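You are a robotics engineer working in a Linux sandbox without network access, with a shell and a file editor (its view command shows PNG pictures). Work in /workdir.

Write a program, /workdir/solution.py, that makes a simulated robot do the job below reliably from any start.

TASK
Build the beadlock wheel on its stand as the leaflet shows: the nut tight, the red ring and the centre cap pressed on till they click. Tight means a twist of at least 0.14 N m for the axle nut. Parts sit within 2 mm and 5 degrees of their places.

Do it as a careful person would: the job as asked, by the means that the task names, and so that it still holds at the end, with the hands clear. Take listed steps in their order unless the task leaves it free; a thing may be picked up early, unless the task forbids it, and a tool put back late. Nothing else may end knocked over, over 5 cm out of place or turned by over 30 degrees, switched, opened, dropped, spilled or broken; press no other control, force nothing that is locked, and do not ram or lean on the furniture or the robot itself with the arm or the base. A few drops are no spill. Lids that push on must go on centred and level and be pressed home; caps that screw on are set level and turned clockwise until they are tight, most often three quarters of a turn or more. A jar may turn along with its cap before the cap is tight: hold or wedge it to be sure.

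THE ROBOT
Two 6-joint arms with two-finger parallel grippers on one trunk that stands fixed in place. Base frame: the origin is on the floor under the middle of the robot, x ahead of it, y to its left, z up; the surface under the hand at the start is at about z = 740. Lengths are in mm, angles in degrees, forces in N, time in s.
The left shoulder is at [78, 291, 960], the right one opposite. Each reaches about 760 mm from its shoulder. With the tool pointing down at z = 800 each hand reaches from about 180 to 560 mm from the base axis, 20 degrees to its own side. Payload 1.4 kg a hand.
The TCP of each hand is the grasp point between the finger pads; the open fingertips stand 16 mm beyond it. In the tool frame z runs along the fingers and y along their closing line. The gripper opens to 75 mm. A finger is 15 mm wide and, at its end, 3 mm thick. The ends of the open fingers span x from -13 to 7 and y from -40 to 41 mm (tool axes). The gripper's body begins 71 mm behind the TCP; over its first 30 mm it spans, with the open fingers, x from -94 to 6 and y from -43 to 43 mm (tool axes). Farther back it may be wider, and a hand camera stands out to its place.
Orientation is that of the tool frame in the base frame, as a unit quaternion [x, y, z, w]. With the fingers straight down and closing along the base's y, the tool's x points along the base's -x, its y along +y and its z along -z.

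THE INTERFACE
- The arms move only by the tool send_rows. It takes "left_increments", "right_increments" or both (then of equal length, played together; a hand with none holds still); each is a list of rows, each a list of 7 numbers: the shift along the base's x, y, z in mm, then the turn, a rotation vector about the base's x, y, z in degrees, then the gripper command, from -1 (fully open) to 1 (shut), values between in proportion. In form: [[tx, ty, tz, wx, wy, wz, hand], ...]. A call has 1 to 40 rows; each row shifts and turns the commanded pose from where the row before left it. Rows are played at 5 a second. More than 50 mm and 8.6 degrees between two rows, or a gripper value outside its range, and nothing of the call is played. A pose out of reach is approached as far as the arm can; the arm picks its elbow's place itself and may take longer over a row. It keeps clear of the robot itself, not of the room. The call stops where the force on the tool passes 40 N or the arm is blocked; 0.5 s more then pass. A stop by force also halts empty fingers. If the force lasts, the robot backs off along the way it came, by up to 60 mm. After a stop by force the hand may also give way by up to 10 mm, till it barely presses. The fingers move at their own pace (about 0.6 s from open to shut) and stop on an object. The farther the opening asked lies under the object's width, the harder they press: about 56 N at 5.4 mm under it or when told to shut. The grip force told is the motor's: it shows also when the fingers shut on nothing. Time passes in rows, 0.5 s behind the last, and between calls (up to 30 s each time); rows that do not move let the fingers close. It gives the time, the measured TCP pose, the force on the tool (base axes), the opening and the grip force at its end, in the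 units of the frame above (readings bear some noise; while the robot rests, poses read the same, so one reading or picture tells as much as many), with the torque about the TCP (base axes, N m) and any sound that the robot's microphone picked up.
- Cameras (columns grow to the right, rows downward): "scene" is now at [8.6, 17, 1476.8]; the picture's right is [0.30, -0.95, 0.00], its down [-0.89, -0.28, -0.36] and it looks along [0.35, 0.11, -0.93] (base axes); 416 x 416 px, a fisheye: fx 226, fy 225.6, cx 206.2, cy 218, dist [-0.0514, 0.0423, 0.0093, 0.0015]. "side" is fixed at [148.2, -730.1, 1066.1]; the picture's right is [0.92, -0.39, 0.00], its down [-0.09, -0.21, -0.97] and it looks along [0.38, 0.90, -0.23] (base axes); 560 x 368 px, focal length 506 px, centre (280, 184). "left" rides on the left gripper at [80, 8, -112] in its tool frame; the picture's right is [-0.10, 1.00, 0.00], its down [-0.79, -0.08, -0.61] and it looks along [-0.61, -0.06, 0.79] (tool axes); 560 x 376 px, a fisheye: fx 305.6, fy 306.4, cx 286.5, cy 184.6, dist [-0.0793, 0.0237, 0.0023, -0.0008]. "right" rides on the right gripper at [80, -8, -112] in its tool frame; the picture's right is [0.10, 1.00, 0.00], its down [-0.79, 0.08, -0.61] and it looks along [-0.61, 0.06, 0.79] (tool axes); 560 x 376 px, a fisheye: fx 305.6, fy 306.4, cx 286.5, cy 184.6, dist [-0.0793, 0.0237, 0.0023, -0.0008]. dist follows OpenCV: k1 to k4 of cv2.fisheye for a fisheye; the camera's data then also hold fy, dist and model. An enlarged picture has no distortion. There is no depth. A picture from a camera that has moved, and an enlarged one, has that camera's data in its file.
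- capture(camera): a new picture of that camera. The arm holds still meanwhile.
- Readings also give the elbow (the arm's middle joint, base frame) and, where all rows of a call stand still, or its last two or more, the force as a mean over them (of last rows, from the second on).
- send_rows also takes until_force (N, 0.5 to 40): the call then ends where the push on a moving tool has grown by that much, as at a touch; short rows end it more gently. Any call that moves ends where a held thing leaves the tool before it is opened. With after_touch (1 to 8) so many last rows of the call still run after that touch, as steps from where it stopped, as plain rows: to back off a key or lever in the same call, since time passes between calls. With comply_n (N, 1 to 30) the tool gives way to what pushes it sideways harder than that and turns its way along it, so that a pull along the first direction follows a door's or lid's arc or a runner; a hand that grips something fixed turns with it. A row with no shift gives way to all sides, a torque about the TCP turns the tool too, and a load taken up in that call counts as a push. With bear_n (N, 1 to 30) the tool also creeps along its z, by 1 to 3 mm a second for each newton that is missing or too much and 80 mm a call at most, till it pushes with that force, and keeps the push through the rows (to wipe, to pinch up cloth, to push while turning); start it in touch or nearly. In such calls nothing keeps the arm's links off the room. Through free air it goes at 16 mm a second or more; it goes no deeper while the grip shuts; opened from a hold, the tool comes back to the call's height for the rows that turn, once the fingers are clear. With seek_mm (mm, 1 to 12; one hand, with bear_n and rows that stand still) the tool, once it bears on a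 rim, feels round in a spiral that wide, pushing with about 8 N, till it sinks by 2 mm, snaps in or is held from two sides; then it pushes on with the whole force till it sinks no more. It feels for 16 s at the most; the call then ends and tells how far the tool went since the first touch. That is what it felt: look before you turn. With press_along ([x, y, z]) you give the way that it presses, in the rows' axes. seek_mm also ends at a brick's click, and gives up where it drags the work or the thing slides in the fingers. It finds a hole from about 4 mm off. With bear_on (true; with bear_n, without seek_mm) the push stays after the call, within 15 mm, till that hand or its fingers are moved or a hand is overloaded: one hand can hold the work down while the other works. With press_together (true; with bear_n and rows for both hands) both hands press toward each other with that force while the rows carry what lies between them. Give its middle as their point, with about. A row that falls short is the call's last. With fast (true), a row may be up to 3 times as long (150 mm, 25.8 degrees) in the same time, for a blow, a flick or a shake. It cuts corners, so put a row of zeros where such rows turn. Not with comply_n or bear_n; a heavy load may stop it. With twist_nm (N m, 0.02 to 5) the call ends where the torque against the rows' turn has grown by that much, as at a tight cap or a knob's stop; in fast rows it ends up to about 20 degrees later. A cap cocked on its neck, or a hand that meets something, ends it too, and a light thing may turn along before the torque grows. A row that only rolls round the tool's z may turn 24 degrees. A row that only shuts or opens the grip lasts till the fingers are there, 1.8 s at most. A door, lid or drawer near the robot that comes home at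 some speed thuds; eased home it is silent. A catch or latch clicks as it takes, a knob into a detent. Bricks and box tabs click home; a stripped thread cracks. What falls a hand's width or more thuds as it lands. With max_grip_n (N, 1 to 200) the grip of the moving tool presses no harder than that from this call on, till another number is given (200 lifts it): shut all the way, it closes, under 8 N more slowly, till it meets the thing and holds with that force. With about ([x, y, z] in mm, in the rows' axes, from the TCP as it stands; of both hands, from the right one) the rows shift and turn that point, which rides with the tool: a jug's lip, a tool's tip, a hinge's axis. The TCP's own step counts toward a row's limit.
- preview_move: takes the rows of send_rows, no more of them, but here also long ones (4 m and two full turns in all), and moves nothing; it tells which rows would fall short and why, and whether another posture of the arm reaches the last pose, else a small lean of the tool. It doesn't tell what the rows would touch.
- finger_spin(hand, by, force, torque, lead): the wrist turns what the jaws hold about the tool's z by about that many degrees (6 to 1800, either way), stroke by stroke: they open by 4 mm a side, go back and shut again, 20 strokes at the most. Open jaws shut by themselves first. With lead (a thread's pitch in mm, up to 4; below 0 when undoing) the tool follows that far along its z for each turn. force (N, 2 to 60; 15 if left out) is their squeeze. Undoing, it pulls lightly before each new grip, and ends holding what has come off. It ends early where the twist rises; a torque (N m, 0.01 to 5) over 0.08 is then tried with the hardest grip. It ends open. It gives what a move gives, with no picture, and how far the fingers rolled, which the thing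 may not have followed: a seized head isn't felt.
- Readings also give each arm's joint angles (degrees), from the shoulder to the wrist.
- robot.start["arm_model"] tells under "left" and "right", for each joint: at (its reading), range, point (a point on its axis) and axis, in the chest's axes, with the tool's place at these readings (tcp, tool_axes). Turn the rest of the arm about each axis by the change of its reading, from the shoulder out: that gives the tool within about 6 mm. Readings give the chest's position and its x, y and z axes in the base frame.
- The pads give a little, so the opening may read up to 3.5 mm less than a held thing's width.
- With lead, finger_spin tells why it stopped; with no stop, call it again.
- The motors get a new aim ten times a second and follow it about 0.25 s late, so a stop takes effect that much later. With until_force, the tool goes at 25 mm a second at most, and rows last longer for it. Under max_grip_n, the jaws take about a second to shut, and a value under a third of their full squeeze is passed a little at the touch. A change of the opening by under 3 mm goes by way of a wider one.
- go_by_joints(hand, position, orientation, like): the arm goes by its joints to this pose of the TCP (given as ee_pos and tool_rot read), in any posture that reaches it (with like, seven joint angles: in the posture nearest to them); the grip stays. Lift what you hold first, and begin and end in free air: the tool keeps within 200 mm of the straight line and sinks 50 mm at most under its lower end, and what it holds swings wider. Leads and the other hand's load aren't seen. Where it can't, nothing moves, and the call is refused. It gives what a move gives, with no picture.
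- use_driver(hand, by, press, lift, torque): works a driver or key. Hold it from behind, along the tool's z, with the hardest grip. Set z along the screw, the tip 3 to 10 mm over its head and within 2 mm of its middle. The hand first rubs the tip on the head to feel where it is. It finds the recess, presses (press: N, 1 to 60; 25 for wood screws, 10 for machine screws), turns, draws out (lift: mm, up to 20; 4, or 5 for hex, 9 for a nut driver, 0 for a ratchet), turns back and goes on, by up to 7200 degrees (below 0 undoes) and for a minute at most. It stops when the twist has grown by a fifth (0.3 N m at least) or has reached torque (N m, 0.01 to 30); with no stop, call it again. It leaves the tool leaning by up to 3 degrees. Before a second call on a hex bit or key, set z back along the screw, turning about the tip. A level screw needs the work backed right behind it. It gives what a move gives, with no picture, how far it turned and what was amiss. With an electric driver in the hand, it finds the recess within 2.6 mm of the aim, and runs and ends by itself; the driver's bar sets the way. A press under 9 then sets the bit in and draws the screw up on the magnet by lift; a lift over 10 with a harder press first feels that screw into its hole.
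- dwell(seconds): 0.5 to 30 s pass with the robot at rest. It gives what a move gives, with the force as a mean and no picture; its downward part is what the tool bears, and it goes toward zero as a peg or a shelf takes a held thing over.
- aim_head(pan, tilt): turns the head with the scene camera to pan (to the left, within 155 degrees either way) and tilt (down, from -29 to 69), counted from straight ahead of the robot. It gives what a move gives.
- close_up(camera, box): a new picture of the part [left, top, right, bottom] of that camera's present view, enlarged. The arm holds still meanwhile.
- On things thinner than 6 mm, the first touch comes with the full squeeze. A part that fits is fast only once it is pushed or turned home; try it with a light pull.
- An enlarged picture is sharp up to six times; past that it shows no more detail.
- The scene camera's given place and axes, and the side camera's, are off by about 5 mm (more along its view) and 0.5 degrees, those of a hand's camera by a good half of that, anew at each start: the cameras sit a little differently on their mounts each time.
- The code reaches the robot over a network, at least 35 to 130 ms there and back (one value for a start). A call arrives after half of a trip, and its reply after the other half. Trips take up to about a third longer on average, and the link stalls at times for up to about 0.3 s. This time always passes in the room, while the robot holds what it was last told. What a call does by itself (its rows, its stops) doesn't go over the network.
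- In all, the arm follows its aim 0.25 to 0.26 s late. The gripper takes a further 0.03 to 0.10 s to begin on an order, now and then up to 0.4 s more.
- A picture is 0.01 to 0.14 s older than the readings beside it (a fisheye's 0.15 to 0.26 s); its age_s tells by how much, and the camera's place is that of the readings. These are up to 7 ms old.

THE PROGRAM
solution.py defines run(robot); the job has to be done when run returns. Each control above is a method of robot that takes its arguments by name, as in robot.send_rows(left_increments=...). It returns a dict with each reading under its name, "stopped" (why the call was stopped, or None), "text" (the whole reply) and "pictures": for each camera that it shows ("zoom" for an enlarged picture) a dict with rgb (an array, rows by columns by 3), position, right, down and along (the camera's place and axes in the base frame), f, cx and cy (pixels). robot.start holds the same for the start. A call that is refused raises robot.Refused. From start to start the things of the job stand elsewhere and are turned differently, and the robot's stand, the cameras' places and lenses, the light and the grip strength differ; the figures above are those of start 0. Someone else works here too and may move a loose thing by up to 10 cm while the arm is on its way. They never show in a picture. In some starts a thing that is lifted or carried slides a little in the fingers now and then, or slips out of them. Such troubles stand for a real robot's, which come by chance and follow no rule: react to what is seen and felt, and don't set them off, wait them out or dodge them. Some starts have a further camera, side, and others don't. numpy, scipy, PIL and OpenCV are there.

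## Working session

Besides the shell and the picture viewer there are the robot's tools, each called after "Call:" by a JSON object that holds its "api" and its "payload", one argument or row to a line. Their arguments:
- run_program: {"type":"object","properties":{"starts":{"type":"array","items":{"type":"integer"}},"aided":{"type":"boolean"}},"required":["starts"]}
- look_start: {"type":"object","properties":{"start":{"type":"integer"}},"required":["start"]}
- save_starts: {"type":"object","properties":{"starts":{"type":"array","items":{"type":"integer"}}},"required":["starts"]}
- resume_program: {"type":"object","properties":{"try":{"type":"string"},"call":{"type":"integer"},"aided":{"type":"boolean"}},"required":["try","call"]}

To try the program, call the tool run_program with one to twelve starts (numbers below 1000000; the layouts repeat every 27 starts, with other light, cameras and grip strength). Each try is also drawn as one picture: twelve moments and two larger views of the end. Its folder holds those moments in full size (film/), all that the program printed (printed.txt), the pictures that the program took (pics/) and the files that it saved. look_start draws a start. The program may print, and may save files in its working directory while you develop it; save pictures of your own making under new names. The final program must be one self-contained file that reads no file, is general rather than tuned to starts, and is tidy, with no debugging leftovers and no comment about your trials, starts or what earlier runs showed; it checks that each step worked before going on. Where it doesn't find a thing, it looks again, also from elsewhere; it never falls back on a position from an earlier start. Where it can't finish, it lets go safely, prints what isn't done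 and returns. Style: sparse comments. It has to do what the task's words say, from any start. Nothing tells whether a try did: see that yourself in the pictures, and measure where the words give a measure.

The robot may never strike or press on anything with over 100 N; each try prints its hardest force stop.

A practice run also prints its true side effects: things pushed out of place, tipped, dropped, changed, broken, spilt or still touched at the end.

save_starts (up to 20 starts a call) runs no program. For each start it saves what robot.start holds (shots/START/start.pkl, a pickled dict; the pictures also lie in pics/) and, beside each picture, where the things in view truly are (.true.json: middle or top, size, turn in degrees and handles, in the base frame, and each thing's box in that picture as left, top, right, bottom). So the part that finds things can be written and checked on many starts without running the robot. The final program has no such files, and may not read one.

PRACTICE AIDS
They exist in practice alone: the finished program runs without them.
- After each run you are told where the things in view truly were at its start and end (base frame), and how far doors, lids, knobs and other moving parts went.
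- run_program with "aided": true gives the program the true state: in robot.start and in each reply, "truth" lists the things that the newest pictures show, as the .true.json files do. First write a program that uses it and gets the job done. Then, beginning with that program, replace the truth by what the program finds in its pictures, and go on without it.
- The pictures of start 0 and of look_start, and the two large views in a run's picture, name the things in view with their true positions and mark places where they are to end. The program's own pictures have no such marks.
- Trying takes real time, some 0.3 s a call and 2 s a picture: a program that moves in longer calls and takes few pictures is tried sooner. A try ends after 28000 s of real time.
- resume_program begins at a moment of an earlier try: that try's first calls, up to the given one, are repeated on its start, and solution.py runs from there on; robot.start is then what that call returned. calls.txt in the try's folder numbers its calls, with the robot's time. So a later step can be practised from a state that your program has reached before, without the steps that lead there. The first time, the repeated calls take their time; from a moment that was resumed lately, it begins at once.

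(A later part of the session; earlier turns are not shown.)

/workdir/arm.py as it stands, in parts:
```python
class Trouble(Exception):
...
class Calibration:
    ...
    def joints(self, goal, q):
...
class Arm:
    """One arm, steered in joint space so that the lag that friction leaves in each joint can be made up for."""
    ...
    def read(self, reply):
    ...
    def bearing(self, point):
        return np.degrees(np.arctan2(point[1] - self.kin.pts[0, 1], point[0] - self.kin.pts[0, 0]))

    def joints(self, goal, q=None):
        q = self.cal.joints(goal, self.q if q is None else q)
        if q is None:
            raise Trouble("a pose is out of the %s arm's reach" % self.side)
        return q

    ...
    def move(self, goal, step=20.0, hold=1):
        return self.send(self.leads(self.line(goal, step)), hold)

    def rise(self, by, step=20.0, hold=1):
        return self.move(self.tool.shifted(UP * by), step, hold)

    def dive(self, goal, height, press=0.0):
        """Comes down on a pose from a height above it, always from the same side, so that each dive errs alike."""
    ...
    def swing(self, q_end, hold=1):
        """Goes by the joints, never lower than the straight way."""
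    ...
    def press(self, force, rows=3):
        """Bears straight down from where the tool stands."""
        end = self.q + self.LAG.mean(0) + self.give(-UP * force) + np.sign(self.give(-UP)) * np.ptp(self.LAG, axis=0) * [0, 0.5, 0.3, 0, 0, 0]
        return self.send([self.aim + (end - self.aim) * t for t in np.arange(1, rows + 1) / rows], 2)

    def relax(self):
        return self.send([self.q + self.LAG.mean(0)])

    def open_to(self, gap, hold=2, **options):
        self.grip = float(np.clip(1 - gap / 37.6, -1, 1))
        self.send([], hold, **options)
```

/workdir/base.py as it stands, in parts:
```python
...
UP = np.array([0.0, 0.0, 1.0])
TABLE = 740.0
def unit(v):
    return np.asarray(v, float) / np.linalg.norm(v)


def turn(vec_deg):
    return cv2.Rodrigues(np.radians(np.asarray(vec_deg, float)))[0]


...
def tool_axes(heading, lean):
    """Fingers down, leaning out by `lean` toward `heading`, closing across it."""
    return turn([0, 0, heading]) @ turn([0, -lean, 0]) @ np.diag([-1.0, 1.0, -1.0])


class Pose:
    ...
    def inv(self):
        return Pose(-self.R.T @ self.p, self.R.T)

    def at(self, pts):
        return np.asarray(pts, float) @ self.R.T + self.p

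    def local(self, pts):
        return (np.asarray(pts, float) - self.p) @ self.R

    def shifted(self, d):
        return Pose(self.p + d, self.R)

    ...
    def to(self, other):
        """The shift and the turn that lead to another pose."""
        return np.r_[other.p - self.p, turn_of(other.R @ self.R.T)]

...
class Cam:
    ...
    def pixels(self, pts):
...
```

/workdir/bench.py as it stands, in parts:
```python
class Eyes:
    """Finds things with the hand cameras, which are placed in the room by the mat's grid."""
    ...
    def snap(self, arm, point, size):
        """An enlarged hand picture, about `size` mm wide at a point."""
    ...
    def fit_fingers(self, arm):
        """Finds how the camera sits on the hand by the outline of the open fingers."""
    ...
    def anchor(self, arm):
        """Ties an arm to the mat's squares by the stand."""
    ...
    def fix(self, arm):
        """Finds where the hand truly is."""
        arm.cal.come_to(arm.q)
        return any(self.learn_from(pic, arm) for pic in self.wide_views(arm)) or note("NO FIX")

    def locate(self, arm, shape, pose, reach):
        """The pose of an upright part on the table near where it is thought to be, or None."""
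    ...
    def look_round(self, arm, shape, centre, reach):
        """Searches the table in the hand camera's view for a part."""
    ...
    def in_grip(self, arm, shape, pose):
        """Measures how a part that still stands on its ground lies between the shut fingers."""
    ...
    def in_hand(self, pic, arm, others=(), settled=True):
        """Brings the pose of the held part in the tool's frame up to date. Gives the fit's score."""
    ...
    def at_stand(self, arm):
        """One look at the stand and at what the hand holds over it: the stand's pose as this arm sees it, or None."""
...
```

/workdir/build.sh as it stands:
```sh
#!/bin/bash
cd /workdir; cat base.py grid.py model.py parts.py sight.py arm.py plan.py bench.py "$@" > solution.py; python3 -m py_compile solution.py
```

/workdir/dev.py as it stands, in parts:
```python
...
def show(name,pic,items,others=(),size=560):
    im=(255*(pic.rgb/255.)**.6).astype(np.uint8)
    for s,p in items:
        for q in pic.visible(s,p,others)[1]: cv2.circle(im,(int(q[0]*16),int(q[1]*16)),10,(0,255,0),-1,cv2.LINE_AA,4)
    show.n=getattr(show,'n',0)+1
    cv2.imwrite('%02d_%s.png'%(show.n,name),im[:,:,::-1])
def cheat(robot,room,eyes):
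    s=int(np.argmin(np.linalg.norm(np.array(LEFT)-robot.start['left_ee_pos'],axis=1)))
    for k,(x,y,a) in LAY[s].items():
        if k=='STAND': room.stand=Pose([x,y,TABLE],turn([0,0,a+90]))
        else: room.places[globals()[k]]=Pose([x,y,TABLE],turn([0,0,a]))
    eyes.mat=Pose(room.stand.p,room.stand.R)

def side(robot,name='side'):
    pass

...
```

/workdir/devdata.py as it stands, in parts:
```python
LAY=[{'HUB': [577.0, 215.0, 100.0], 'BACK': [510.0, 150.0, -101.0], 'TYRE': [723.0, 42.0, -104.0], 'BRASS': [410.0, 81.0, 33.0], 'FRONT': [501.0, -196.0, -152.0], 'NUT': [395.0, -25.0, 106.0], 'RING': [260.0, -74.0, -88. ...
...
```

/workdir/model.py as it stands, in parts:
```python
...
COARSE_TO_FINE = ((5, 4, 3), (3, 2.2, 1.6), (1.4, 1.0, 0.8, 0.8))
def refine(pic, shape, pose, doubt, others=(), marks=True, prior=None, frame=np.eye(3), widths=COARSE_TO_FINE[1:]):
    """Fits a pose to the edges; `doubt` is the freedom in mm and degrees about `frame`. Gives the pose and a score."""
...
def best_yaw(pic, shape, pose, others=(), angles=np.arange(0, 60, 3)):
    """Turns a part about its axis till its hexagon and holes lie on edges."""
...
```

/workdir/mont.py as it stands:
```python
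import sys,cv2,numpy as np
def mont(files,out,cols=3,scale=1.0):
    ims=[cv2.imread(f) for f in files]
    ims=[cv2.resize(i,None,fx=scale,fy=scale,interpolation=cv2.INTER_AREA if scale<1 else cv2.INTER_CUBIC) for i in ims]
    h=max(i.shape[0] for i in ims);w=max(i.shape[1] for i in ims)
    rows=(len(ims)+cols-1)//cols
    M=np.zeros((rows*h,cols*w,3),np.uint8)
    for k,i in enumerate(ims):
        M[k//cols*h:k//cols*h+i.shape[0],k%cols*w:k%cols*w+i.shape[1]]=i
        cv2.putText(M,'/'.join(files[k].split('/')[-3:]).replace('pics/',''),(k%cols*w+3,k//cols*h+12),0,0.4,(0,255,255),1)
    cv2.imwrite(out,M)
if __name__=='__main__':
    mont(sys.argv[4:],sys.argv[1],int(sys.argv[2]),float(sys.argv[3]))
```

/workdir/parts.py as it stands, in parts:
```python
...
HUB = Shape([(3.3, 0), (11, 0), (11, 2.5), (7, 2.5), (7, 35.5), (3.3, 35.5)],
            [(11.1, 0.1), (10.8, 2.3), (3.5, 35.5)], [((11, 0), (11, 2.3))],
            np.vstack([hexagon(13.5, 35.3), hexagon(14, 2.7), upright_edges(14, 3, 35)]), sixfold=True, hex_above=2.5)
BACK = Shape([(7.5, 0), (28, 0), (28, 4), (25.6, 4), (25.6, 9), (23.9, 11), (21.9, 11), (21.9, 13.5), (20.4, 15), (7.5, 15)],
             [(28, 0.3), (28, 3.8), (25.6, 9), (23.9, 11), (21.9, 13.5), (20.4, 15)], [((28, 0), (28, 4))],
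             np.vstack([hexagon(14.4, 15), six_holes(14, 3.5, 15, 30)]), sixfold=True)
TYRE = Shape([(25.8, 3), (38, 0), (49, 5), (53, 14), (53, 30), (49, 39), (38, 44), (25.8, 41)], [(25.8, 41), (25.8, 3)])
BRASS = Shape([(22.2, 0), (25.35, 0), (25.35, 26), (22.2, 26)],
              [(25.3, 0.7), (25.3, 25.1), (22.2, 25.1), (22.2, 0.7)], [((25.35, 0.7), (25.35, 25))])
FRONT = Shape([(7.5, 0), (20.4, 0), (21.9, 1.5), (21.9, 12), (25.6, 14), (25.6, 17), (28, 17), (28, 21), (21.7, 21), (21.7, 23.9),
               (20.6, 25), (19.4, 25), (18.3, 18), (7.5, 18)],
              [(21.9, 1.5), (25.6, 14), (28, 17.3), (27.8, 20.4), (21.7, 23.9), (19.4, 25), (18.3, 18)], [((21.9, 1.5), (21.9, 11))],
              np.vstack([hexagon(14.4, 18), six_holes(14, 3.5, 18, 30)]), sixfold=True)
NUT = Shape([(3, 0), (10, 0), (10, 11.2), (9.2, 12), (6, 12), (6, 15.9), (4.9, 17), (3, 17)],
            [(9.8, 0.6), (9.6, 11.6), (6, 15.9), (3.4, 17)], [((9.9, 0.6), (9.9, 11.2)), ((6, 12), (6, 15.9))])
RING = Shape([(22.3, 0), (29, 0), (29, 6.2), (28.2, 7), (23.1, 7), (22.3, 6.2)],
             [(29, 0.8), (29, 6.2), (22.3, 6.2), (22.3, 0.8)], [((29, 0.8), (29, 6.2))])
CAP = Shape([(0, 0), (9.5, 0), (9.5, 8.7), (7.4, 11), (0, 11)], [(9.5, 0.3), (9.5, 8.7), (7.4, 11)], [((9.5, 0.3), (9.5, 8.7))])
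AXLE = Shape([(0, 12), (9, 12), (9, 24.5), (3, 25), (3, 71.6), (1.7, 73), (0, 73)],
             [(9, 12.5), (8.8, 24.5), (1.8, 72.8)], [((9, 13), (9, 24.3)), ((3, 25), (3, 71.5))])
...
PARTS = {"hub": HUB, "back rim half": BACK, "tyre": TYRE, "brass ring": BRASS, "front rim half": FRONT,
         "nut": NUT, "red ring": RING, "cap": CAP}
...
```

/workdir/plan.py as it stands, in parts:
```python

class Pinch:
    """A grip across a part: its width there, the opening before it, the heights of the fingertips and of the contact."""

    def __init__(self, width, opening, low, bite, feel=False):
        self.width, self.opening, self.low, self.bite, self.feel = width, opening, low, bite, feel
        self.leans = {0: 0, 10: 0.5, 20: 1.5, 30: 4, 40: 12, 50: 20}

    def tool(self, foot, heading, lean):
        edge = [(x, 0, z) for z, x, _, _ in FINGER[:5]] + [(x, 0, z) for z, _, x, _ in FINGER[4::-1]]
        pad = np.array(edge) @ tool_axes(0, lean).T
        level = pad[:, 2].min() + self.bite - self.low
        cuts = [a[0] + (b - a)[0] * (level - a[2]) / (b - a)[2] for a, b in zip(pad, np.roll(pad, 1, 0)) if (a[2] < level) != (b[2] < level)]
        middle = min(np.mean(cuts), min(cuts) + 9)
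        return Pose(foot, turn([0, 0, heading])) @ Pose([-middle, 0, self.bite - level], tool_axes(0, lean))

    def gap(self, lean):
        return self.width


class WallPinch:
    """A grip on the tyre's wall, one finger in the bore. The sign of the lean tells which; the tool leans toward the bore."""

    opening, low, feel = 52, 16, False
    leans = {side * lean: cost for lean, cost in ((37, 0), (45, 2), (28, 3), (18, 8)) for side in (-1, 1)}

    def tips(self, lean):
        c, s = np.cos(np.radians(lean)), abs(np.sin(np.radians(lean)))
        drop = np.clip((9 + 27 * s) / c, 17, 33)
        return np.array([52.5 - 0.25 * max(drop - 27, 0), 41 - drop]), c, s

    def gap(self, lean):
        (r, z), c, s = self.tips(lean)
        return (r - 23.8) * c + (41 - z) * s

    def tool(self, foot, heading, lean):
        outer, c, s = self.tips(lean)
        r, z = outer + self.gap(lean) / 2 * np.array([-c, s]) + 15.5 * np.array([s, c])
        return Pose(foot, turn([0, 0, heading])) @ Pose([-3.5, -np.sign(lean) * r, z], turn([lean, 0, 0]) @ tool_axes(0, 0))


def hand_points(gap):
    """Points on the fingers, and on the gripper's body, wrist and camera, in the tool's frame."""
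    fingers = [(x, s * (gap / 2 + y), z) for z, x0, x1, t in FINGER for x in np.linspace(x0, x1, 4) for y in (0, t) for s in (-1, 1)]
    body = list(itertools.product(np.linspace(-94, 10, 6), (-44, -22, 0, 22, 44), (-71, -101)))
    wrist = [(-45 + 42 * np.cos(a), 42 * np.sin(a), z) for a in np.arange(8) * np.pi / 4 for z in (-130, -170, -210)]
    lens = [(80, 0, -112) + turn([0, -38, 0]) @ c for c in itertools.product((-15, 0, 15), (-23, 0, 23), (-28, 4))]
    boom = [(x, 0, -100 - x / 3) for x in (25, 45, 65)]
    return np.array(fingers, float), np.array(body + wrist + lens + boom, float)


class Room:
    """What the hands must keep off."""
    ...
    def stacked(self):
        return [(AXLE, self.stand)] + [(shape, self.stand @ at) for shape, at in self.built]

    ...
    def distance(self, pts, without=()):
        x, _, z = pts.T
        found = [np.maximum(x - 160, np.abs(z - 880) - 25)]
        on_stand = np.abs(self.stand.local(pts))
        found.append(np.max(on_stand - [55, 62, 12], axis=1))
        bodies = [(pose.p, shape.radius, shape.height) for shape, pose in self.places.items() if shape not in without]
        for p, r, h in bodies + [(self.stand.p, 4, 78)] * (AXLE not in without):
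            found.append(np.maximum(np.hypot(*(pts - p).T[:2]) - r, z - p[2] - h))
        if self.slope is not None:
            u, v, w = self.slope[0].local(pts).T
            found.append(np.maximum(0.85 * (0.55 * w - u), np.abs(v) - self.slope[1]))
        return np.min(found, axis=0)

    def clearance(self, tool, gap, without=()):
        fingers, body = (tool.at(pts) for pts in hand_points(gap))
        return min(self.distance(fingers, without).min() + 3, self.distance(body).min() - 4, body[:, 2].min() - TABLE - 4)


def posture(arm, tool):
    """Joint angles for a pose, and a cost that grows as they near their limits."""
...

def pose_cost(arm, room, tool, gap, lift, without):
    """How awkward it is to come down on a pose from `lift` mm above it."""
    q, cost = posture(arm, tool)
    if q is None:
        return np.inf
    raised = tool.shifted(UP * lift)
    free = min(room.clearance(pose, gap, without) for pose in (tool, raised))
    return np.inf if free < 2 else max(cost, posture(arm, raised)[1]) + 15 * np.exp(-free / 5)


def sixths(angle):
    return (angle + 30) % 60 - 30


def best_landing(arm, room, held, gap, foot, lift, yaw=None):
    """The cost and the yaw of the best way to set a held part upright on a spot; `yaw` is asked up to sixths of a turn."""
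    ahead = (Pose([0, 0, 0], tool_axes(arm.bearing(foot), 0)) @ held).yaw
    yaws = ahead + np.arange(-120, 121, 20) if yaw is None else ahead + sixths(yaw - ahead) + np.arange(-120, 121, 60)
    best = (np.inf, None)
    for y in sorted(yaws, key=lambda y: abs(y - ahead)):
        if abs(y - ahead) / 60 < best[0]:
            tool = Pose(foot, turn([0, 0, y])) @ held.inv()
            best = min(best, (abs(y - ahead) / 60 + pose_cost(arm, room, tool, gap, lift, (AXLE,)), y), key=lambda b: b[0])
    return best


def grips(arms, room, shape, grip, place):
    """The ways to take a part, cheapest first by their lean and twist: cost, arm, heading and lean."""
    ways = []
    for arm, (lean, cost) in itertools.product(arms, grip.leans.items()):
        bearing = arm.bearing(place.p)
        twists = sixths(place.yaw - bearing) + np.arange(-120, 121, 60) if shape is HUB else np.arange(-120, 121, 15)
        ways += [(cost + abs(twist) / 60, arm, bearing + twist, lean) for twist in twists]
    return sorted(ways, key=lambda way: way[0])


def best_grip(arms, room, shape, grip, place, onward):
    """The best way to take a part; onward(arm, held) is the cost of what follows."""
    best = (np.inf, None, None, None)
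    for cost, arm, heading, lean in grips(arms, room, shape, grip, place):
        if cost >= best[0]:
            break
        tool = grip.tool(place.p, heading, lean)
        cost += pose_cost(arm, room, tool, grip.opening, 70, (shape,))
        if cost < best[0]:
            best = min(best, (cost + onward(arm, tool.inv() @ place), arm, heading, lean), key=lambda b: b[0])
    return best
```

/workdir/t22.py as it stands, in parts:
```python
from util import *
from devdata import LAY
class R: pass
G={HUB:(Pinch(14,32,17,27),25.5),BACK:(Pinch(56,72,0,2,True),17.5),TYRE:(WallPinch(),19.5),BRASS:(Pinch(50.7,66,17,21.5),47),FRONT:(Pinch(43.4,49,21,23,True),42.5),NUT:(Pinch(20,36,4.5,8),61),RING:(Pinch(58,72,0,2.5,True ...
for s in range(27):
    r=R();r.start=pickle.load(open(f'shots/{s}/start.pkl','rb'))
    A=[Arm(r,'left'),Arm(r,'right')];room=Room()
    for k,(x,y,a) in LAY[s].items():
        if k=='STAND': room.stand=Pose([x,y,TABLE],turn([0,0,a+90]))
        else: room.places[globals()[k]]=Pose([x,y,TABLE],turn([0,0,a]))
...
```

Call:
{"api": "run_program", "payload": {
  "starts": [2]
}}

```text
start 2: the program ran to its end; ended at 12 s after 73 calls; force stops 0; side effects: none; picture: runs/017_start2/film.png
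truly, at the start (base frame, mm): hexagon hub middle [350.0, 168.0, 758.0], turned -35.0 degrees; back rim half middle [320.0, 329.0, 748.0], turned 13.0 degrees; brass weight ring middle [381.0, -103.0, 753.0], turned 50.0 degrees; crawler tyre middle [472.0, 311.0, 762.0], turned -101.0 degrees; front rim half middle [467.0, 32.0, 753.0], turned -161.0 degrees; axle nut middle [365.0, 72.0, 748.0], turned -16.0 degrees; beadlock ring middle [583.0, 102.0, 743.0], turned -93.0 degrees; centre cap middle [312.0, 68.0, 745.0], turned -90.0 degrees; wheel stand middle [465.0, 165.0, 776.0], turned -90.0 degrees; printed bumper middle [420.0, -185.0, 749.0], turned -6.0 degrees; brown mailer left inner wall middle [402.0, -299.0, 741.0], turned to -0.0 degrees (shut 90.0, open 0.0); brown mailer left wall top middle [402.0, -330.0, 741.0], turned to -0.0 degrees (shut 90.0, open 0.0); brown mailer left front ear middle [323.0, -373.0, 741.0], turned to -0.0 degrees (shut 90.0, open 0.0); brown mailer left outer wall middle [402.0, -363.0, 741.0], turned to -0.0 degrees (shut 90.0, open 0.0); door lever middle [139.0, 572.0, 1021.0], turned to -0.0 degrees (shut 0.0, open 40.0); wheel leaflet middle [740.0, 110.0, 873.0], turned -90.0 degrees
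truly, at the end (base frame, mm): hexagon hub middle [350.0, 168.0, 758.0], turned -35.0 degrees; back rim half middle [320.0, 329.0, 748.0], turned 13.0 degrees; brass weight ring middle [381.0, -103.0, 753.0], turned 50.0 degrees; crawler tyre middle [472.0, 311.0, 762.0], turned -101.0 degrees; front rim half middle [467.0, 32.0, 753.0], turned -161.0 degrees; axle nut middle [365.0, 72.0, 748.0], turned -16.0 degrees; beadlock ring middle [583.0, 102.0, 743.0], turned -93.0 degrees; centre cap middle [312.0, 68.0, 745.0], turned -90.0 degrees; brown mailer left front ear middle [323.0, -373.0, 741.0], turned to -0.0 degrees (shut 90.0, open 0.0); brown mailer left wall top middle [402.0, -330.0, 741.0], turned to -0.0 degrees (shut 90.0, open 0.0); brown mailer left outer wall middle [402.0, -363.0, 741.0], turned to -0.0 degrees (shut 90.0, open 0.0); brown mailer left inner wall middle [402.0, -299.0, 741.0], turned to -0.0 degrees (shut 90.0, open 0.0); brown mailer front wall middle [322.0, -480.0, 741.0], turned to 0.0 degrees (shut 90.0, open 0.0); brown mailer middle [402.0, -480.0, 741.0], turned -90.0 degrees; printed bumper middle [420.0, -185.0, 749.0], turned -6.0 degrees; brown mailer left back ear middle [481.0, -373.0, 741.0], turned to 0.0 degrees (shut 90.0, open 0.0)
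truly, parts that move: brown mailer left inner wall turns from 90 (shut) to 0 (open) degrees: -0 at the start, -0 to -0 on the way, -0 at the end; brown mailer left wall top turns from 90 (shut) to 0 (open) degrees: -0 at the start, -0 to -0 on the way, -0 at the end; brown mailer left front ear turns from 90 (shut) to 0 (open) degrees: -0 at the start, -0 to -0 on the way, -0 at the end; brown mailer left outer wall turns from 90 (shut) to 0 (open) degrees: -0 at the start, -0 to -0 on the way, -0 at the end; door lever turns from 0 (shut) to 40 (open) degrees: -0 at the start, -0 to -0 on the way, -0 at the end; brown mailer left back ear turns from 90 (shut) to 0 (open) degrees: 0 at the start, 0 to 0 on the way, 0 at the end; brown mailer front wall turns from 90 (shut) to 0 (open) degrees: 0 at the start, 0 to 0 on the way, 0 at the end
```

```bash
cd /workdir; cat runs/017_start2/log.txt | cut -c1-500
```

```text
every row is in reach ['stopped', 'text', 'every row is in reach', 'pictures']
0 0 x 166 body minx 154.63 wrist 167.63 lens 55.57 [ 60.21  27.21 127.59  25.2   90.    60.21] left hand would fall short: row 3 (row 3: the arm would meet the robot's body; short by 119.0 mm and 0.0 degrees; no clear posture reaches the last pose from here; it does with the tool turned by [-11.0, 11.0, 0.0] degrees about the base axes)
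-45 0 x 206 body minx 166.85 wrist 194.85 lens 111.65 [ 58.7   33.25 116.72  30.02  90.    13.7 ] left hand would fall short: row 3 (row 3: the arm would meet the robot's body; short by 69.0 mm and 0.0 degrees; no clear posture reaches the last pose from here; it does with the tool turned by [-11.0, 11.0, 0.0] degrees about the base axes)
-75 0 x 222 body minx 176.56 wrist 192.72 lens 171.2 [ 60.08  34.48 114.46  31.05  90.   -14.92] left hand would fall short: row 3 (row 3: the arm would meet the robot's body; short by 58.0 mm and 0.0 degrees; no clear posture reaches the last pose from here; it does with the tool turned by [-4.0, 14.0, 0.0] degrees about the base axes)
-90 0 x 222 body minx 178.0 wrist 180.0 lens 199.0 [ 61.8   33.85 115.62  30.52  90.   -28.2 ] left hand would fall short: row 3 (row 3: the arm would meet the robot's body; short by 59.0 mm and 0.0 degrees; no clear posture reaches the last pose from here; it does with the tool turned by [0.0, 15.0, 0.0] degrees about the base axes)
-105 0 x 246 body minx 179.53 wrist 194.14 lens 241.15 [ 59.81  34.64 114.16  31.19  90.   -45.19] left hand would fall short: row 3 (row 3: the arm would meet the robot's body; short by 48.0 mm and 0.0 degrees; no clear posture reaches the last pose from here; it does with the tool turned by [4.0, 14.0, 0.0] degrees about the base axes)
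-90 20 x 222 body minx 178.0 wrist 180.0 lens 199.0 [ 56.03  22.1  135.3    5.8   78.98 -32.34] left hand would fall short: row 3 (row 3: the arm would meet the robot's body; short by 63.0 mm and 0.0 degrees; no clear posture reaches the last pose from here; it does with the tool turned by [0.0, 14.0, -5.0] degrees about the base axes)
-110 20 x 238 body minx 175.98 wrist 200.51 lens 252.56 [ 52.63  24.97 129.81  14.12  73.25 -55.73] left hand would fall short: row 3 (row 3: the arm would meet the robot's body; short by 28.0 mm and 0.0 degrees; no clear posture reaches the last pose from here; it does with the tool turned by [5.0, 13.0, -5.0] degrees about the base axes)
-110 30 x 238 body minx 182.52 wrist 209.0 lens 257.61 [ 47.54  23.28 135.21   6.57  63.68 -58.95] left hand would fall short: row 3 (row 3: the arm would meet the robot's body; short by 9.0 mm and 0.0 degrees; no clear posture reaches the last pose from here; it does with the tool turned by [4.0, 12.0, -7.0] degrees about the base axes)
-130 30 x 238 body minx 177.73 wrist 218.4 lens 297.86 [ 46.57  27.37 127.22  21.64  60.21 -82.43] left hand would fall short: row 3 (row 3: the arm would meet the robot's body; short by 13.0 mm and 0.0 degrees; no clear posture reaches the last pose from here; it does with the tool turned by [8.0, 10.0, -7.0] degrees about the base axes)
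-140 40 x 222 body minx 178.18 wrist 227.75 lens 308.59 [ 43.15  31.22 124.32  30.17  50.34 -98.91] left hand would fall short: row 3 (row 3: the arm would meet the robot's body; short by 7.0 mm and 0.0 degrees; no clear posture reaches the last pose from here; it does with the tool turned by [9.0, 7.0, -10.0] degrees about the base axes)
-150 50 x 270 body minx 249.26 wrist 306.3 lens 379.91 None left hand would fall short: row 1, 2, 3 (row 1: joint 4 at its end (1 is at the shoulder); short by 48.0 mm and 25.0 degrees; no clear posture reaches the last pose from here; it does with the tool turned by [8.0, -13.0, 0.0] degrees about the base axes)
```

```bash
cd /workdir; python3 - <<'EOF'
s=open('plan.py').read()
s=s.replace("self.leans = {0: 0, 10: 0.5, 20: 1.5, 30: 4, 40: 12, 50: 20}","self.leans, self.mounting = {0: 0, 10: 0.5, 20: 1.5, 30: 4, 40: 6, 50: 9, -20: 5, -30: 7}, (0, 10, 20, 30)")
s=s.replace("for side in (-1, 1)}\n","for side in (-1, 1)}\n    mounting = leans\n")
s=s.replace('''    body = list(itertools.product(np.linspace(-94, 10, 6), (-44, -22, 0, 22, 44), (-71, -101)))
''','''    body = [(x, y * wide, z) for x in np.linspace(-94, 10, 6) for y in np.linspace(-1, 1, 5) for wide, z in ((44, -71), (66, -101))]
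''')
s=s.replace('''    boom = [(x, 0, -100 - x / 3) for x in (25, 45, 65)]
    return np.array(fingers, float), np.array(body + wrist + lens + boom, float)
''','''    boom = [(x, 0, -100 - x / 3) for x in (25, 45, 65)]
    sight = [(80 * t, 0, -112 * t) for t in (0.7, 0.8, 0.9)]
    return np.array(fingers, float), np.array(body + wrist + lens + boom + sight, float)
''')
s=s.replace('''"""Points on the fingers, and on the gripper's body, wrist and camera, in the tool's frame."""''','''"""Points on the fingers, and on the gripper's body, wrist, camera and line of sight, in the tool's frame."""''')
s=s.replace('''        x, _, z = pts.T
        found = [np.maximum(x - 160, np.abs(z - 880) - 25)]
''','''        x, y, z = pts.T
        found = [np.max([x, np.abs(y), z] - SHOULDER_PLATE[:, None], axis=0)]
''')
s=s.replace('''def pose_cost(arm, room, tool, gap, lift, without):
    """How awkward it is to come down on a pose from `lift` mm above it."""''','''def aloft(tool):
    return tool.shifted(UP * max(TRAVEL - tool.p[2], 0))


def pose_cost(arm, room, tool, gap, without):
    """How awkward it is to come down on a pose from the travelling height."""''')
s=s.replace('''    raised = tool.shifted(UP * lift)
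    free = min(room.clearance(pose, gap, without) for pose in (tool, raised))
    return np.inf if free < 2 else max(cost, posture(arm, raised)[1]) + 15 * np.exp(-free / 5)''','''    free = min(room.clearance(pose, gap, without) for pose in (tool, aloft(tool)))
    return np.inf if free < 2 else max(cost, posture(arm, aloft(tool))[1]) + 15 * np.exp(-free / 5)''')
s=s.replace("def best_landing(arm, room, held, gap, foot, lift, yaw=None):","def best_landing(arm, room, held, gap, foot, yaw=None):")
s=s.replace("pose_cost(arm, room, tool, gap, lift, (AXLE,))","pose_cost(arm, room, tool, gap, (AXLE,))")
s=s.replace("pose_cost(arm, room, tool, grip.opening, 70, (shape,))","pose_cost(arm, room, tool, grip.opening, (shape,))")
s=s.replace("def grips(arms, room, shape, grip, place):","def grips(arms, shape, leans, place):").replace("itertools.product(arms, grip.leans.items())","itertools.product(arms, leans.items())")
s=s.replace('''def best_grip(arms, room, shape, grip, place, onward):''','''def best_grip(arms, room, shape, grip, leans, place, onward):''').replace("in grips(arms, room, shape, grip, place):","in grips(arms, shape, {lean: grip.leans[lean] for lean in leans}, place):")
s=s.replace("\n\nclass Pinch:","\n\nTRAVEL = TABLE + 135\nSHOULDER_PLATE = np.array([164.0, 435, 868])\n\n\nclass Pinch:",1)
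s=s.replace('''    def clearance(self''','''    def free_spots(self, shape, arm):
        """Places on the mat where a part can be put down, handiest first."""
        spots = self.stand.at([(x, y, 0) for x in range(-150, 151, 25) for y in range(-200, 201, 25)])
        inward = (spots - self.stand.p) @ self.stand.R[:, 0] * np.sign(self.stand.R[0, 0]) < 60
        room = self.distance(spots + 5 * UP, (shape,)) - shape.radius
        cost = np.abs(np.linalg.norm((spots - arm.kin.pts[0])[:, :2], axis=1) - 420) - 3 * np.minimum(room, 50)
        return [spots[i] for i in np.argsort(cost) if inward[i] and room[i] > 22 and spots[i, 0] > 275]

    def clearance(self''')
open('plan.py','w').write(s)
EOF
cat > job.py <<'EOF'


class Step:
    """A part, the grip on it, and its foot's heights over the table: at first touch, when let go, and when home."""

    def __init__(self, shape, grip, mouth, let_go, seat):
        self.shape, self.grip, self.mouth, self.let_go, self.seat = shape, grip, mouth, let_go, seat
        self.name = next(name for name, part in PARTS.items() if part is shape)


STEPS = [Step(HUB, Pinch(14, 32, 17, 27), 73, 25.5, 25.5),
         Step(BACK, Pinch(56, 72, 0, 2, feel=True), 50.5, 17.5, 17.5),
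         Step(TYRE, WallPinch(), 29.5, 19.5, 19.5),
         Step(BRASS, Pinch(50.7, 66, 17, 21.5), 59.5, 47, 28.5),
         Step(FRONT, Pinch(43.4, 49, 21, 23, feel=True), 54.5, 42.5, 42.5),
         Step(NUT, Pinch(20, 36, 4.5, 8), 73, 69, 61),
         Step(RING, Pinch(58, 72, 0, 2.5, feel=True), 67.5, 64, 64),
         Step(CAP, Pinch(19, 36, 3, 6), 78.5, 73, 73)]
PECKS = [(0, 0), (0, 0), (1.2, 0), (-1.2, 0), (0, 1.2), (0, -1.2), (2.4, 0), (-2.4, 0)]


class Job:
    def __init__(self, robot):
        self.robot, self.room = robot, Room()
        self.eyes = Eyes(robot, self.room)
        self.arms = [Arm(robot, "left"), Arm(robot, "right")]
        self.working, self.seen_stand, self.hex_yaw = None, None, None

    def park(self, arm):
        if arm.tool.p[2] < TRAVEL - 10:
            arm.move(aloft(arm.tool), hold=0)
        arm.swing(arm.joints(Pose([215, 340 * arm.sign, 990], tool_axes(14 * arm.sign, 0))))

    def travel(self, arm, goal):
        way = arm.tool.to(goal)
        if np.linalg.norm(way[:2]) > 25 or np.linalg.norm(way[3:]) > 12:
            q = posture(arm, aloft(goal))[0]
            if q is None:
                raise Trouble("a pose is out of the %s arm's reach" % arm.side)
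            if arm.tool.p[2] < TRAVEL - 10:
                arm.move(aloft(arm.tool), hold=0)
            if arm.swing(q, 0):
                raise Trouble("the %s arm was stopped on its way" % arm.side)
        arm.move(goal, hold=2)

    def use(self, arm):
        """Clears the table for an arm and, the first time, finds how its hand and camera truly stand."""
        if self.working not in (None, arm):
            self.park(self.working)
        self.working, stand = arm, self.room.stand.p
        for back, aside in ((0, 0), (60, 0), (30, 25), (30, -25)):
            if arm in self.eyes.anchored:
                return
            out = np.r_[(stand - arm.kin.pts[0])[:2], 0]
            point = stand - unit(out) * (max(np.linalg.norm(out) - 500, 0) + back) + 140 * UP
            arm.open_to(75, 0)
            self.travel(arm, Pose(point, tool_axes(arm.bearing(stand) + aside, 20)))
            if self.eyes.fit_fingers(arm):
                self.eyes.anchor(arm)
        if arm not in self.eyes.anchored:
            raise Trouble("the %s hand's camera did not find the stand" % arm.side)

    def landing(self, arm, step, held):
        yaw = self.hex_yaw if step.shape in (BACK, FRONT) else None
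        return best_landing(arm, self.room, held, step.grip.opening, self.room.stand.at([0, 0, step.let_go]), yaw)

    def plan(self, step):
        """The arm, heading and lean to take a part with, and a spot to shift it to if that grip can't mount it."""
        room, shape, grip = self.room, step.shape, step.grip

        def direct(place):
            return best_grip(self.arms, room, shape, grip, grip.mounting, place,
                             lambda arm, held: self.landing(arm, step, held)[0] + 0.7 * (arm is not self.working))

        cost, *way = direct(room.places[shape])
        note("plan", cost, way[0] and way[0].side, way[1:])
        if cost < 14:
            return (*way, None)
        for arm in sorted(self.arms, key=lambda arm: np.linalg.norm(arm.kin.pts[0] - room.places[shape].p)):
            for spot in room.free_spots(shape, arm)[:12:2]:
                shifted, *first = best_grip([arm], room, shape, grip, grip.leans, room.places[shape],
                                            lambda arm, held: best_landing(arm, room, held, grip.opening, spot)[0])
                if shifted < np.inf and direct(Pose(spot))[0] < min(cost, 14):
                    note("relay", shifted, arm.side, first[1:], spot)
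                    return (*first, spot)
        if cost == np.inf:
            raise Trouble("neither arm can take the " + step.name)
        return (*way, None)

    def sight(self, arm, shape, reach):
        """Looks at a part from where the hand stands. Tells whether it lies within `reach` of its known place."""
        self.eyes.fix(arm)
        place = self.eyes.locate(arm, shape, self.room.places[shape], reach)
        if place is None:
            self.find(arm, shape)
        else:
            self.room.places[shape] = place
        return place is not None

    def find(self, arm, shape):
        arm.move(aloft(arm.tool), hold=2)
        place = self.eyes.look_round(arm, shape, self.room.places[shape].p, 130)
        if place is None:
            raise Trouble("lost")
        self.room.places[shape] = place

    def fetch(self, step):
        """Takes a part in a grip that can mount it, and gives the arm."""
        shape, grip, seen_by = step.shape, step.grip, None
        for _ in range(10):
            arm, heading, lean, spot = self.plan(step)
            self.use(arm)
            arm.open_to(grip.opening, 0)
            self.travel(arm, grip.tool(self.room.places[shape].p, heading, lean).shifted(UP * (62 - grip.low)))
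            if arm is not seen_by:
                seen_by = arm if self.sight(arm, shape, 20) else None
                continue
            seen_by = None
            if self.grasp(arm, step, heading, lean):
                if spot is None:
                    return arm
                self.set_down(arm, step, spot)
        raise Trouble("the %s could not be taken" % step.name)

    def grasp(self, arm, step, heading, lean):
        room, shape, grip = self.room, step.shape, step.grip
        above, bias = shape.height - grip.low + 8, np.zeros(3)
        goal = grip.tool(room.places[shape].p, heading, lean)
        for _ in range(4):
            aimed = goal.shifted(UP * above)
            arm.dive(aimed.shifted(bias), 14)
            if not self.sight(arm, shape, 6):
                return False
            if shape is HUB:
                heading += sixths(room.places[shape].yaw - heading)
            goal = grip.tool(room.places[shape].p, heading, lean)
            bias += arm.tool.to(aimed)[:3]
            note("above", arm.tool.to(goal.shifted(UP * above)))
            if np.linalg.norm(arm.tool.to(goal.shifted(UP * above))[:3]) < 2.5:
                break
        arm.dive(goal.shifted(bias), above + 14, 1.5 * grip.feel)
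        note("down", arm.tool.to(goal), arm.force)
        arm.relax()
        arm.open_to(0, 4)
        note("gap", arm.gap, grip.gap(lean), arm.tool.to(goal), arm.force)
        if abs(arm.gap + 1 - grip.gap(lean)) > (8 if shape is TYRE else 2.5):
            arm.open_to(grip.opening, 4)
            return False
        self.eyes.in_grip(arm, shape, room.places[shape])
        self.last_place = room.places.pop(shape)
        arm.rise(40, hold=2)
        middle = (arm.tool @ arm.taken).at([0, 0, shape.height / 2])
        self.eyes.in_hand(self.eyes.snap(arm, middle, 2 * min(shape.radius, 40) + 50), arm, settled=False)
        return True

    def let_go(self, arm, step):
        arm.relax()
        arm.holding = []
        arm.open_to(min(arm.gap + 1 + min(12, step.grip.opening - arm.gap), 75), 4)
        arm.move(arm.tool.shifted(UP * 12), 4, 0)
        arm.move(aloft(arm.tool).shifted(-UP * 15), 15, 2)

    def set_down(self, arm, step, spot):
        held = arm.holding[0][1]
        cost, yaw = best_landing(arm, self.room, held, step.grip.opening, spot)
        if cost == np.inf:
            raise Trouble("the %s can't be put down" % step.name)
        place = Pose(spot, turn([0, 0, yaw]))
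        self.travel(arm, (place @ held.inv()).shifted(UP * 15))
        self.eyes.fix(arm)
        arm.move((place @ held.inv()).shifted(-UP), 4)
        arm.press(3)
        now = arm.tool @ held
        self.room.places[step.shape] = Pose([*now.p[:2], TABLE], turn([0, 0, now.yaw]))
        self.let_go(arm, step)

    def look(self, arm):
        """Looks at the stand, and gives the pose of the held part over it."""
        self.seen_stand = self.eyes.at_stand(arm) or self.room.stand
        return self.seen_stand.inv() @ arm.tool @ arm.holding[0][1] if arm.holding else None

    def over(self, arm, yaw, point):
        return Pose(self.seen_stand.at(point), turn([0, 0, yaw])) @ arm.holding[0][1].inv()

    def line_up(self, arm, yaw, point, bias):
        """Dives to a point till the part is seen to arrive there. Gives the shift of the aim that this takes."""
        for _ in range(5):
            aimed = self.over(arm, yaw, point)
            arm.dive(aimed.shifted(bias), 14)
            seen = self.look(arm)
            bias = bias + arm.tool.to(aimed)[:3]
            note(" rehearse", seen.p - point, seen.tilt)
            if np.linalg.norm((seen.p - point)[:2]) < 0.7 and seen.tilt < 2.5:
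                break
        return bias

    def enter(self, arm, step):
        """Brings the held part down past the point where it first meets the stack."""
        cost, yaw = self.landing(arm, step, arm.holding[0][1])
        if cost == np.inf:
            raise Trouble("the %s can't be mounted from this grip" % step.name)
        self.seen_stand, bias = self.room.stand, np.zeros(3)
        self.travel(arm, self.over(arm, yaw, [0, 0, 92]))
        self.look(arm)
        outward = self.room.stand.R.T @ turn([0, 0, arm.bearing(self.room.stand.p)])
        for peck in PECKS:
            point = outward @ [*peck, step.mouth + 4]
            bias = self.line_up(arm, yaw, point, bias)
            arm.dive(self.over(arm, yaw, point - 7 * UP).shifted(bias), 21, 1.5)
            seen = self.look(arm)
            note(" try", seen.p, seen.tilt, arm.force, arm.heard)
            if seen.p[2] > step.mouth - 1.5:
                continue
            if step.mouth - step.let_go < 8:
                return yaw, bias
            arm.move(self.over(arm, yaw, [0, 0, step.mouth - 9]).shifted(bias), 3, 2)
            seen = self.look(arm)
            note(" deeper", seen.p, seen.tilt, arm.force, arm.heard)
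            if seen.p[2] < step.mouth - 5.5:
                return yaw, bias
        raise Trouble("the %s would not go on" % step.name)

    def mount(self, arm, step):
        yaw, bias = self.enter(arm, step)
        arm.move(self.over(arm, yaw, [0, 0, step.let_go]).shifted(bias), 5)
        note("lowered", arm.force)
        if step.let_go == step.seat:
            arm.press(5)
            note("pressed", self.look(arm).p, arm.force)
        self.let_go(arm, step)
        return yaw

    def inspect(self, arm, step, yaw):
        """The pose of a part on the stack, and how well it is seen there."""
        room, shape = self.room, step.shape
        self.look(arm)
        home = Pose(self.seen_stand.at([0, 0, step.seat]), turn([0, 0, yaw]))
        pic = self.eyes.snap(arm, home.at([0, 0, shape.height - 5]), 110)
        stack = [(part, self.seen_stand @ room.stand.inv() @ pose) for part, pose in room.stacked()]
        pose, score = refine(pic, shape, home, [0.3, 0.3, 4, 0.5, 0.5, 10], stack, widths=COARSE_TO_FINE)
        note("placed", self.seen_stand.local(pose.p), pose.yaw - yaw, pose.tilt, score)
        show("placed", pic, [(shape, pose)], stack)
        room.built.append((shape, Pose([0, 0, step.seat], turn([0, 0, pose.yaw - room.stand.yaw]))))
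        if shape in (HUB, BRASS):
            others = [body for body in room.stacked() if body[0] is not HUB]
            hub = best_yaw(pic, HUB, self.seen_stand @ room.built[0][1], others)
            hub, score = refine(pic, HUB, hub, [0.5, 0.5, 1, 0.3, 0.3, 5], others)
            self.hex_yaw = hub.yaw
            note("hub", self.seen_stand.local(hub.p), hub.yaw, score)
EOF
cat > ehelp.py <<'EOF'

def peek(job,z=55,h=47):
    robot=job.robot
    if not hasattr(peek,'cam'):
        try: peek.cam=Cam(robot.capture(camera='side')['pictures']['side'])
        except Exception: return
    u,v=peek.cam.pixels(job.room.stand.at([0,0,z]));im=robot.close_up(camera='side',box=[int(u-h),int(v-h),int(u+h),int(v+h)])['pictures']['zoom']['rgb']
    show.n=getattr(show,'n',0)+1;cv2.imwrite('%02d_side.png'%show.n,(255*(im[:,:,::-1]/255.)**.6).astype(np.uint8))
def begin(robot):
    job=Job(robot);cheat(robot,job.room,job.eyes)
    for a in job.arms: job.park(a)
    return job
def do(job,step):
    note('=====',step.name,job.arms[0].reply['time'])
    a=job.fetch(step);y=job.mount(a,step);job.inspect(a,step,y);return a
EOF
cat > e10.py <<'EOF'

def run(robot):
    job=begin(robot)
    for step in STEPS[:5]: do(job,step)
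    peek(job)
    step=STEPS[5];note('===== nut');a=job.fetch(step);y,bias=job.enter(a,step)
    for F in (3,6):
        a.press(F);note('press',F,job.look(a).p,a.force,a.heard)
    peek(job)
    a.relax()
    for i in range(5):
        a.read(robot.finger_spin(hand=a.side,by=360,force=15,torque=0.2,lead=1.0));note(a.reply['text'].split('left_ee_pos')[0][-600:],[ (k,v) for k,v in a.reply.items() if 'left' not in k and 'right' not in k and k not in('text','pictures')]);note(a.tool.p,a.gap,a.force,a.torque)
    peek(job)
EOF
./build.sh devdata.py dev.py job.py ehelp.py e10.py
python3 - <<'EOF'
s=open('/workdir/t22.py').read()
s='''from util import *
from devdata import LAY
exec(open('job.py').read())
class R: pass
def note(*a): pass
for s in range(27):
    r=R();r.start=pickle.load(open(f'shots/{s}/start.pkl','rb'))
    job=Job(r);room=job.room;job.hex_yaw=17
    for k,(x,y,a) in LAY[s].items():
        if k=='STAND': room.stand=Pose([x,y,TABLE],turn([0,0,a+90]))
        else: room.places[globals()[k]]=Pose([x,y,TABLE],turn([0,0,a]))
    out=[];t=time.time()
    for st in STEPS:
        try:
            a,h,l,spot=job.plan(st);job.working=a
            out.append('%s%d/%d%s'%(a.side[0],l,h-a.bearing(room.places[st.shape].p),'' if spot is None else '>%d,%d'%tuple(spot[:2])))
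        except Trouble: out.append('NONE!')
        del room.places[st.shape]
    print(s,' '.join('%-9s'%o for o in out),'%.0fs'%(time.time()-t),flush=True)
'''
open('/workdir/t22.py','w').write(s)
EOF
(python3 t22.py > t22.out 2>&1 &)
```

```text
(no output)
```

Call:
{"api": "run_program", "payload": {
  "starts": [2]
}}

```text
start 2: the program crashed; ended at 84 s after 56 calls; force stops 0; side effects: none; picture: runs/018_start2/film.png
truly, at the start (base frame, mm): hexagon hub middle [350.0, 168.0, 758.0], turned -35.0 degrees; back rim half middle [320.0, 329.0, 748.0], turned 13.0 degrees; brass weight ring middle [381.0, -103.0, 753.0], turned 50.0 degrees; crawler tyre middle [472.0, 311.0, 762.0], turned -101.0 degrees; front rim half middle [467.0, 32.0, 753.0], turned -161.0 degrees; axle nut middle [365.0, 72.0, 748.0], turned -16.0 degrees; beadlock ring middle [583.0, 102.0, 743.0], turned -93.0 degrees; centre cap middle [312.0, 68.0, 745.0], turned -90.0 degrees; wheel stand middle [465.0, 165.0, 776.0], turned -90.0 degrees; printed bumper middle [420.0, -185.0, 749.0], turned -6.0 degrees; brown mailer left inner wall middle [402.0, -299.0, 741.0], turned to -0.0 degrees (shut 90.0, open 0.0); brown mailer left wall top middle [402.0, -330.0, 741.0], turned to -0.0 degrees (shut 90.0, open 0.0); brown mailer left front ear middle [323.0, -373.0, 741.0], turned to -0.0 degrees (shut 90.0, open 0.0); brown mailer left outer wall middle [402.0, -363.0, 741.0], turned to -0.0 degrees (shut 90.0, open 0.0); door lever middle [139.0, 572.0, 1021.0], turned to -0.0 degrees (shut 0.0, open 40.0); wheel leaflet middle [740.0, 110.0, 873.0], turned -90.0 degrees
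truly, at the end (base frame, mm): hexagon hub middle [465.0, 165.0, 784.0], turned -19.0 degrees; back rim half middle [322.0, 264.0, 748.0], turned 12.0 degrees; brass weight ring middle [381.0, -103.0, 753.0], turned 50.0 degrees; crawler tyre middle [472.0, 311.0, 762.0], turned -101.0 degrees; front rim half middle [467.0, 32.0, 753.0], turned -161.0 degrees; axle nut middle [365.0, 72.0, 748.0], turned -16.0 degrees; beadlock ring middle [583.0, 102.0, 743.0], turned -93.0 degrees; centre cap middle [312.0, 68.0, 745.0], turned -90.0 degrees; wheel stand middle [465.0, 165.0, 776.0], turned -90.0 degrees; brown mailer left front ear middle [323.0, -373.0, 741.0], turned to -0.0 degrees (shut 90.0, open 0.0); brown mailer front wall middle [322.0, -480.0, 741.0], turned to 0.0 degrees (shut 90.0, open 0.0); brown mailer left wall top middle [402.0, -330.0, 741.0], turned to -0.0 degrees (shut 90.0, open 0.0); brown mailer left outer wall middle [402.0, -363.0, 741.0], turned to -0.0 degrees (shut 90.0, open 0.0); brown mailer left inner wall middle [402.0, -299.0, 741.0], turned to -0.0 degrees (shut 90.0, open 0.0); door lever middle [139.0, 572.0, 1021.0], turned to -0.0 degrees (shut 0.0, open 40.0); brown mailer middle [402.0, -480.0, 741.0], turned -90.0 degrees
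truly, parts that move: brown mailer left inner wall turns from 90 (shut) to 0 (open) degrees: -0 at the start, -0 to -0 on the way, -0 at the end; brown mailer left wall top turns from 90 (shut) to 0 (open) degrees: -0 at the start, -0 to -0 on the way, -0 at the end; brown mailer left front ear turns from 90 (shut) to 0 (open) degrees: -0 at the start, -0 to -0 on the way, -0 at the end; brown mailer left outer wall turns from 90 (shut) to 0 (open) degrees: -0 at the start, -0 to -0 on the way, -0 at the end; door lever turns from 0 (shut) to 40 (open) degrees: -0 at the start, -0 to -0 on the way, -0 at the end; door turns from 0 (shut) to 100 (open) degrees: 0 at the start, 0 to 0 on the way, 0 at the end; brown mailer front wall turns from 90 (shut) to 0 (open) degrees: 0 at the start, 0 to 0 on the way, 0 at the end
Traceback (most recent call last):
  File "solution.py", line 1452, in run
    for step in STEPS[:5]: do(job,step)
                           ~~^^^^^^^^^^
  File "solution.py", line 1448, in do
    a=job.fetch(step);y=job.mount(a,step);job.inspect(a,step,y);return a
  File "solution.py", line 1300, in fetch
    seen_by = arm if self.sight(arm, shape, 20) else None
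                     ~~~~~~~~~~^^^^^^^^^^^^^^^^
  File "solution.py", line 1279, in sight
    self.find(arm, shape)
    ~~~~~~~~~^^^^^^^^^^^^
  File "solution.py", line 1288, in find
    raise Trouble("lost")
<run_path>.Trouble: lost
```

```bash
cd /workdir; cat t22.out; grep -v "fix\|   stand\|   hand" runs/018_start2/log.txt | cut -c1-400
```

```text
0 l20/-10   l20/-15   l-45/90   l20/0     r20/-30   r20/0     r20/44    r20/0     33s
1 l10/14    l10/-15   l-37/60   l20/-44   r10/15    r10/0     r10/0     r10/30    12s
2 l10/-10   l0/0      l-37/14   l20/0     l10/0     l10/0     l30/15    l10/0     10s
3 l10/-8    r20/0     l-37/30   l20/0     l10/-15   l10/0     r20/0     l10/0     21s
4 r20/-23   l20/15    l-37/90   l20/0     r20/0     r20/60    r20/0     r20/15    21s
5 l30/5     l30/0     l-37/75   l30/0     l30/0     l30/0     l30/0     r50/0>410,-71 49s
6 r20/17    l20/15    l-37/75   l20/0     l20/0     l20/0     l20/0     r30/0     24s
7 r20/-28   l10/0     l-37/60   l20/0     l20/-45   l20/0     r30/0     r20/0     19s
===== hub 2.2
plan 1.64 left [np.float64(-35.0), 10]
fingers [-3.9  -1.09 -0.32] 0.85
anchor [ 2.03 -5.87 -0.26 -1.65  0.33  2.54] [ 5.58 -4.55  0.  ] 0.04 0.64
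   locate [349.79 167.94 740.  ] -35.25 0.54 True
plan 0.95 left [np.float64(-35.254241261802434), 10]
   locate [349.98 167.82 740.  ] -35.05 0.53 True
above [ 0.39 -1.57  1.09 -0.4  -0.11 -0.01]
down [-0.01 -0.35  0.29 -0.34 -0.17 -0.09] [1.2 1.  2.5]
gap 13.4 14 [-0.57 -1.79  0.23 -0.41 -0.14 -0.34] [ 0.1 -0.4  0.8]
   grip [ 0.15  0.41  0.   -0.12 -0.37  0.48] 0.53
      since grip [-0.   -0.3  -0.86 -0.42 -0.25 -0.04]
      since grip [ 0.1  -0.59  0.21 -0.56 -0.62  0.02]
      since grip [ 0.17 -0.75  0.35 -0.58 -0.95 -0.01]
 rehearse [-0.67 -0.74  0.05] 0.4
      since grip [ 0.38 -0.64  0.06 -0.81 -1.24 -0.35]
 rehearse [ 0.81 -0.84 -0.3 ] 0.49
      since grip [ 0.22 -0.63  0.63 -0.66 -0.9  -0.03]
 rehearse [-0.27  0.49  1.26] 0.23
      since grip [ 0.37 -0.35  0.06 -0.39 -1.1   0.22]
 try [-0.09  0.43 65.7 ] 0.27 [1.6 0.2 2.1] []
      since grip [ 0.35 -0.25  0.   -0.2  -1.03  0.42]
 deeper [ 0.39  0.28 64.08] 0.39 [-2.9 -0.2  1.2] []
lowered [ 0.  -0.2  3.7]
      since grip [ 0.35 -0.48  0.5  -0.76 -1.02  0.15]
pressed [ 0.04 -0.04 26.79] [-1.2  0.6  8. ]
placed [-0.41 -1.64 26.12] 0.23 0.72 0.61
hub [-0.31 -1.67 25.69] -17.42 0.58
===== back rim half 66.4
plan 3.82 left [np.float64(6.40546263649041), 0]
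   locate [329.31 335.92 740.  ] 43.33 0.05 False
look round [366.07 379.18 740.  ] 0.15
```

```bash
cd /workdir; tail -12 runs/018_start2/log.txt | cut -c1-200; ls runs/018_start2/pics/*zoom.png | tail -9; python3 mont.py v/a.png 4 0.65 $(ls runs/018_start2/pics/*zoom.png | tail -8)
```

```text
      since grip [ 0.35 -0.48  0.5  -0.76 -1.02  0.15]
   stand [-0.18 -0.14  0.02 -0.    0.   -0.05] 0.56 True
pressed [ 0.04 -0.04 26.79] [-1.2  0.6  8. ]
   fix [ 0.05 -0.21 -1.01  0.03  0.16  0.06] 3 [0.19 0.17 0.17]
   stand [-0.    1.84  0.02 -0.03  0.01  0.09] 0.45 True
placed [-0.41 -1.64 26.12] 0.23 0.72 0.61
hub [-0.31 -1.67 25.69] -17.42 0.58
===== back rim half 66.4
plan 3.82 left [np.float64(6.40546263649041), 0]
   fix [-0.16 -0.19  1.08 -0.33 -0.26 -0.03] 3 [0.38 0.35 0.32]
   locate [329.31 335.92 740.  ] 43.33 0.05 False
look round [366.07 379.18 740.  ] 0.15
runs/018_start2/pics/055_zoom.png
runs/018_start2/pics/056_zoom.png
runs/018_start2/pics/061_zoom.png
runs/018_start2/pics/062_zoom.png
runs/018_start2/pics/063_zoom.png
runs/018_start2/pics/066_zoom.png
runs/018_start2/pics/067_zoom.png
runs/018_start2/pics/068_zoom.png
runs/018_start2/pics/069_zoom.png
```

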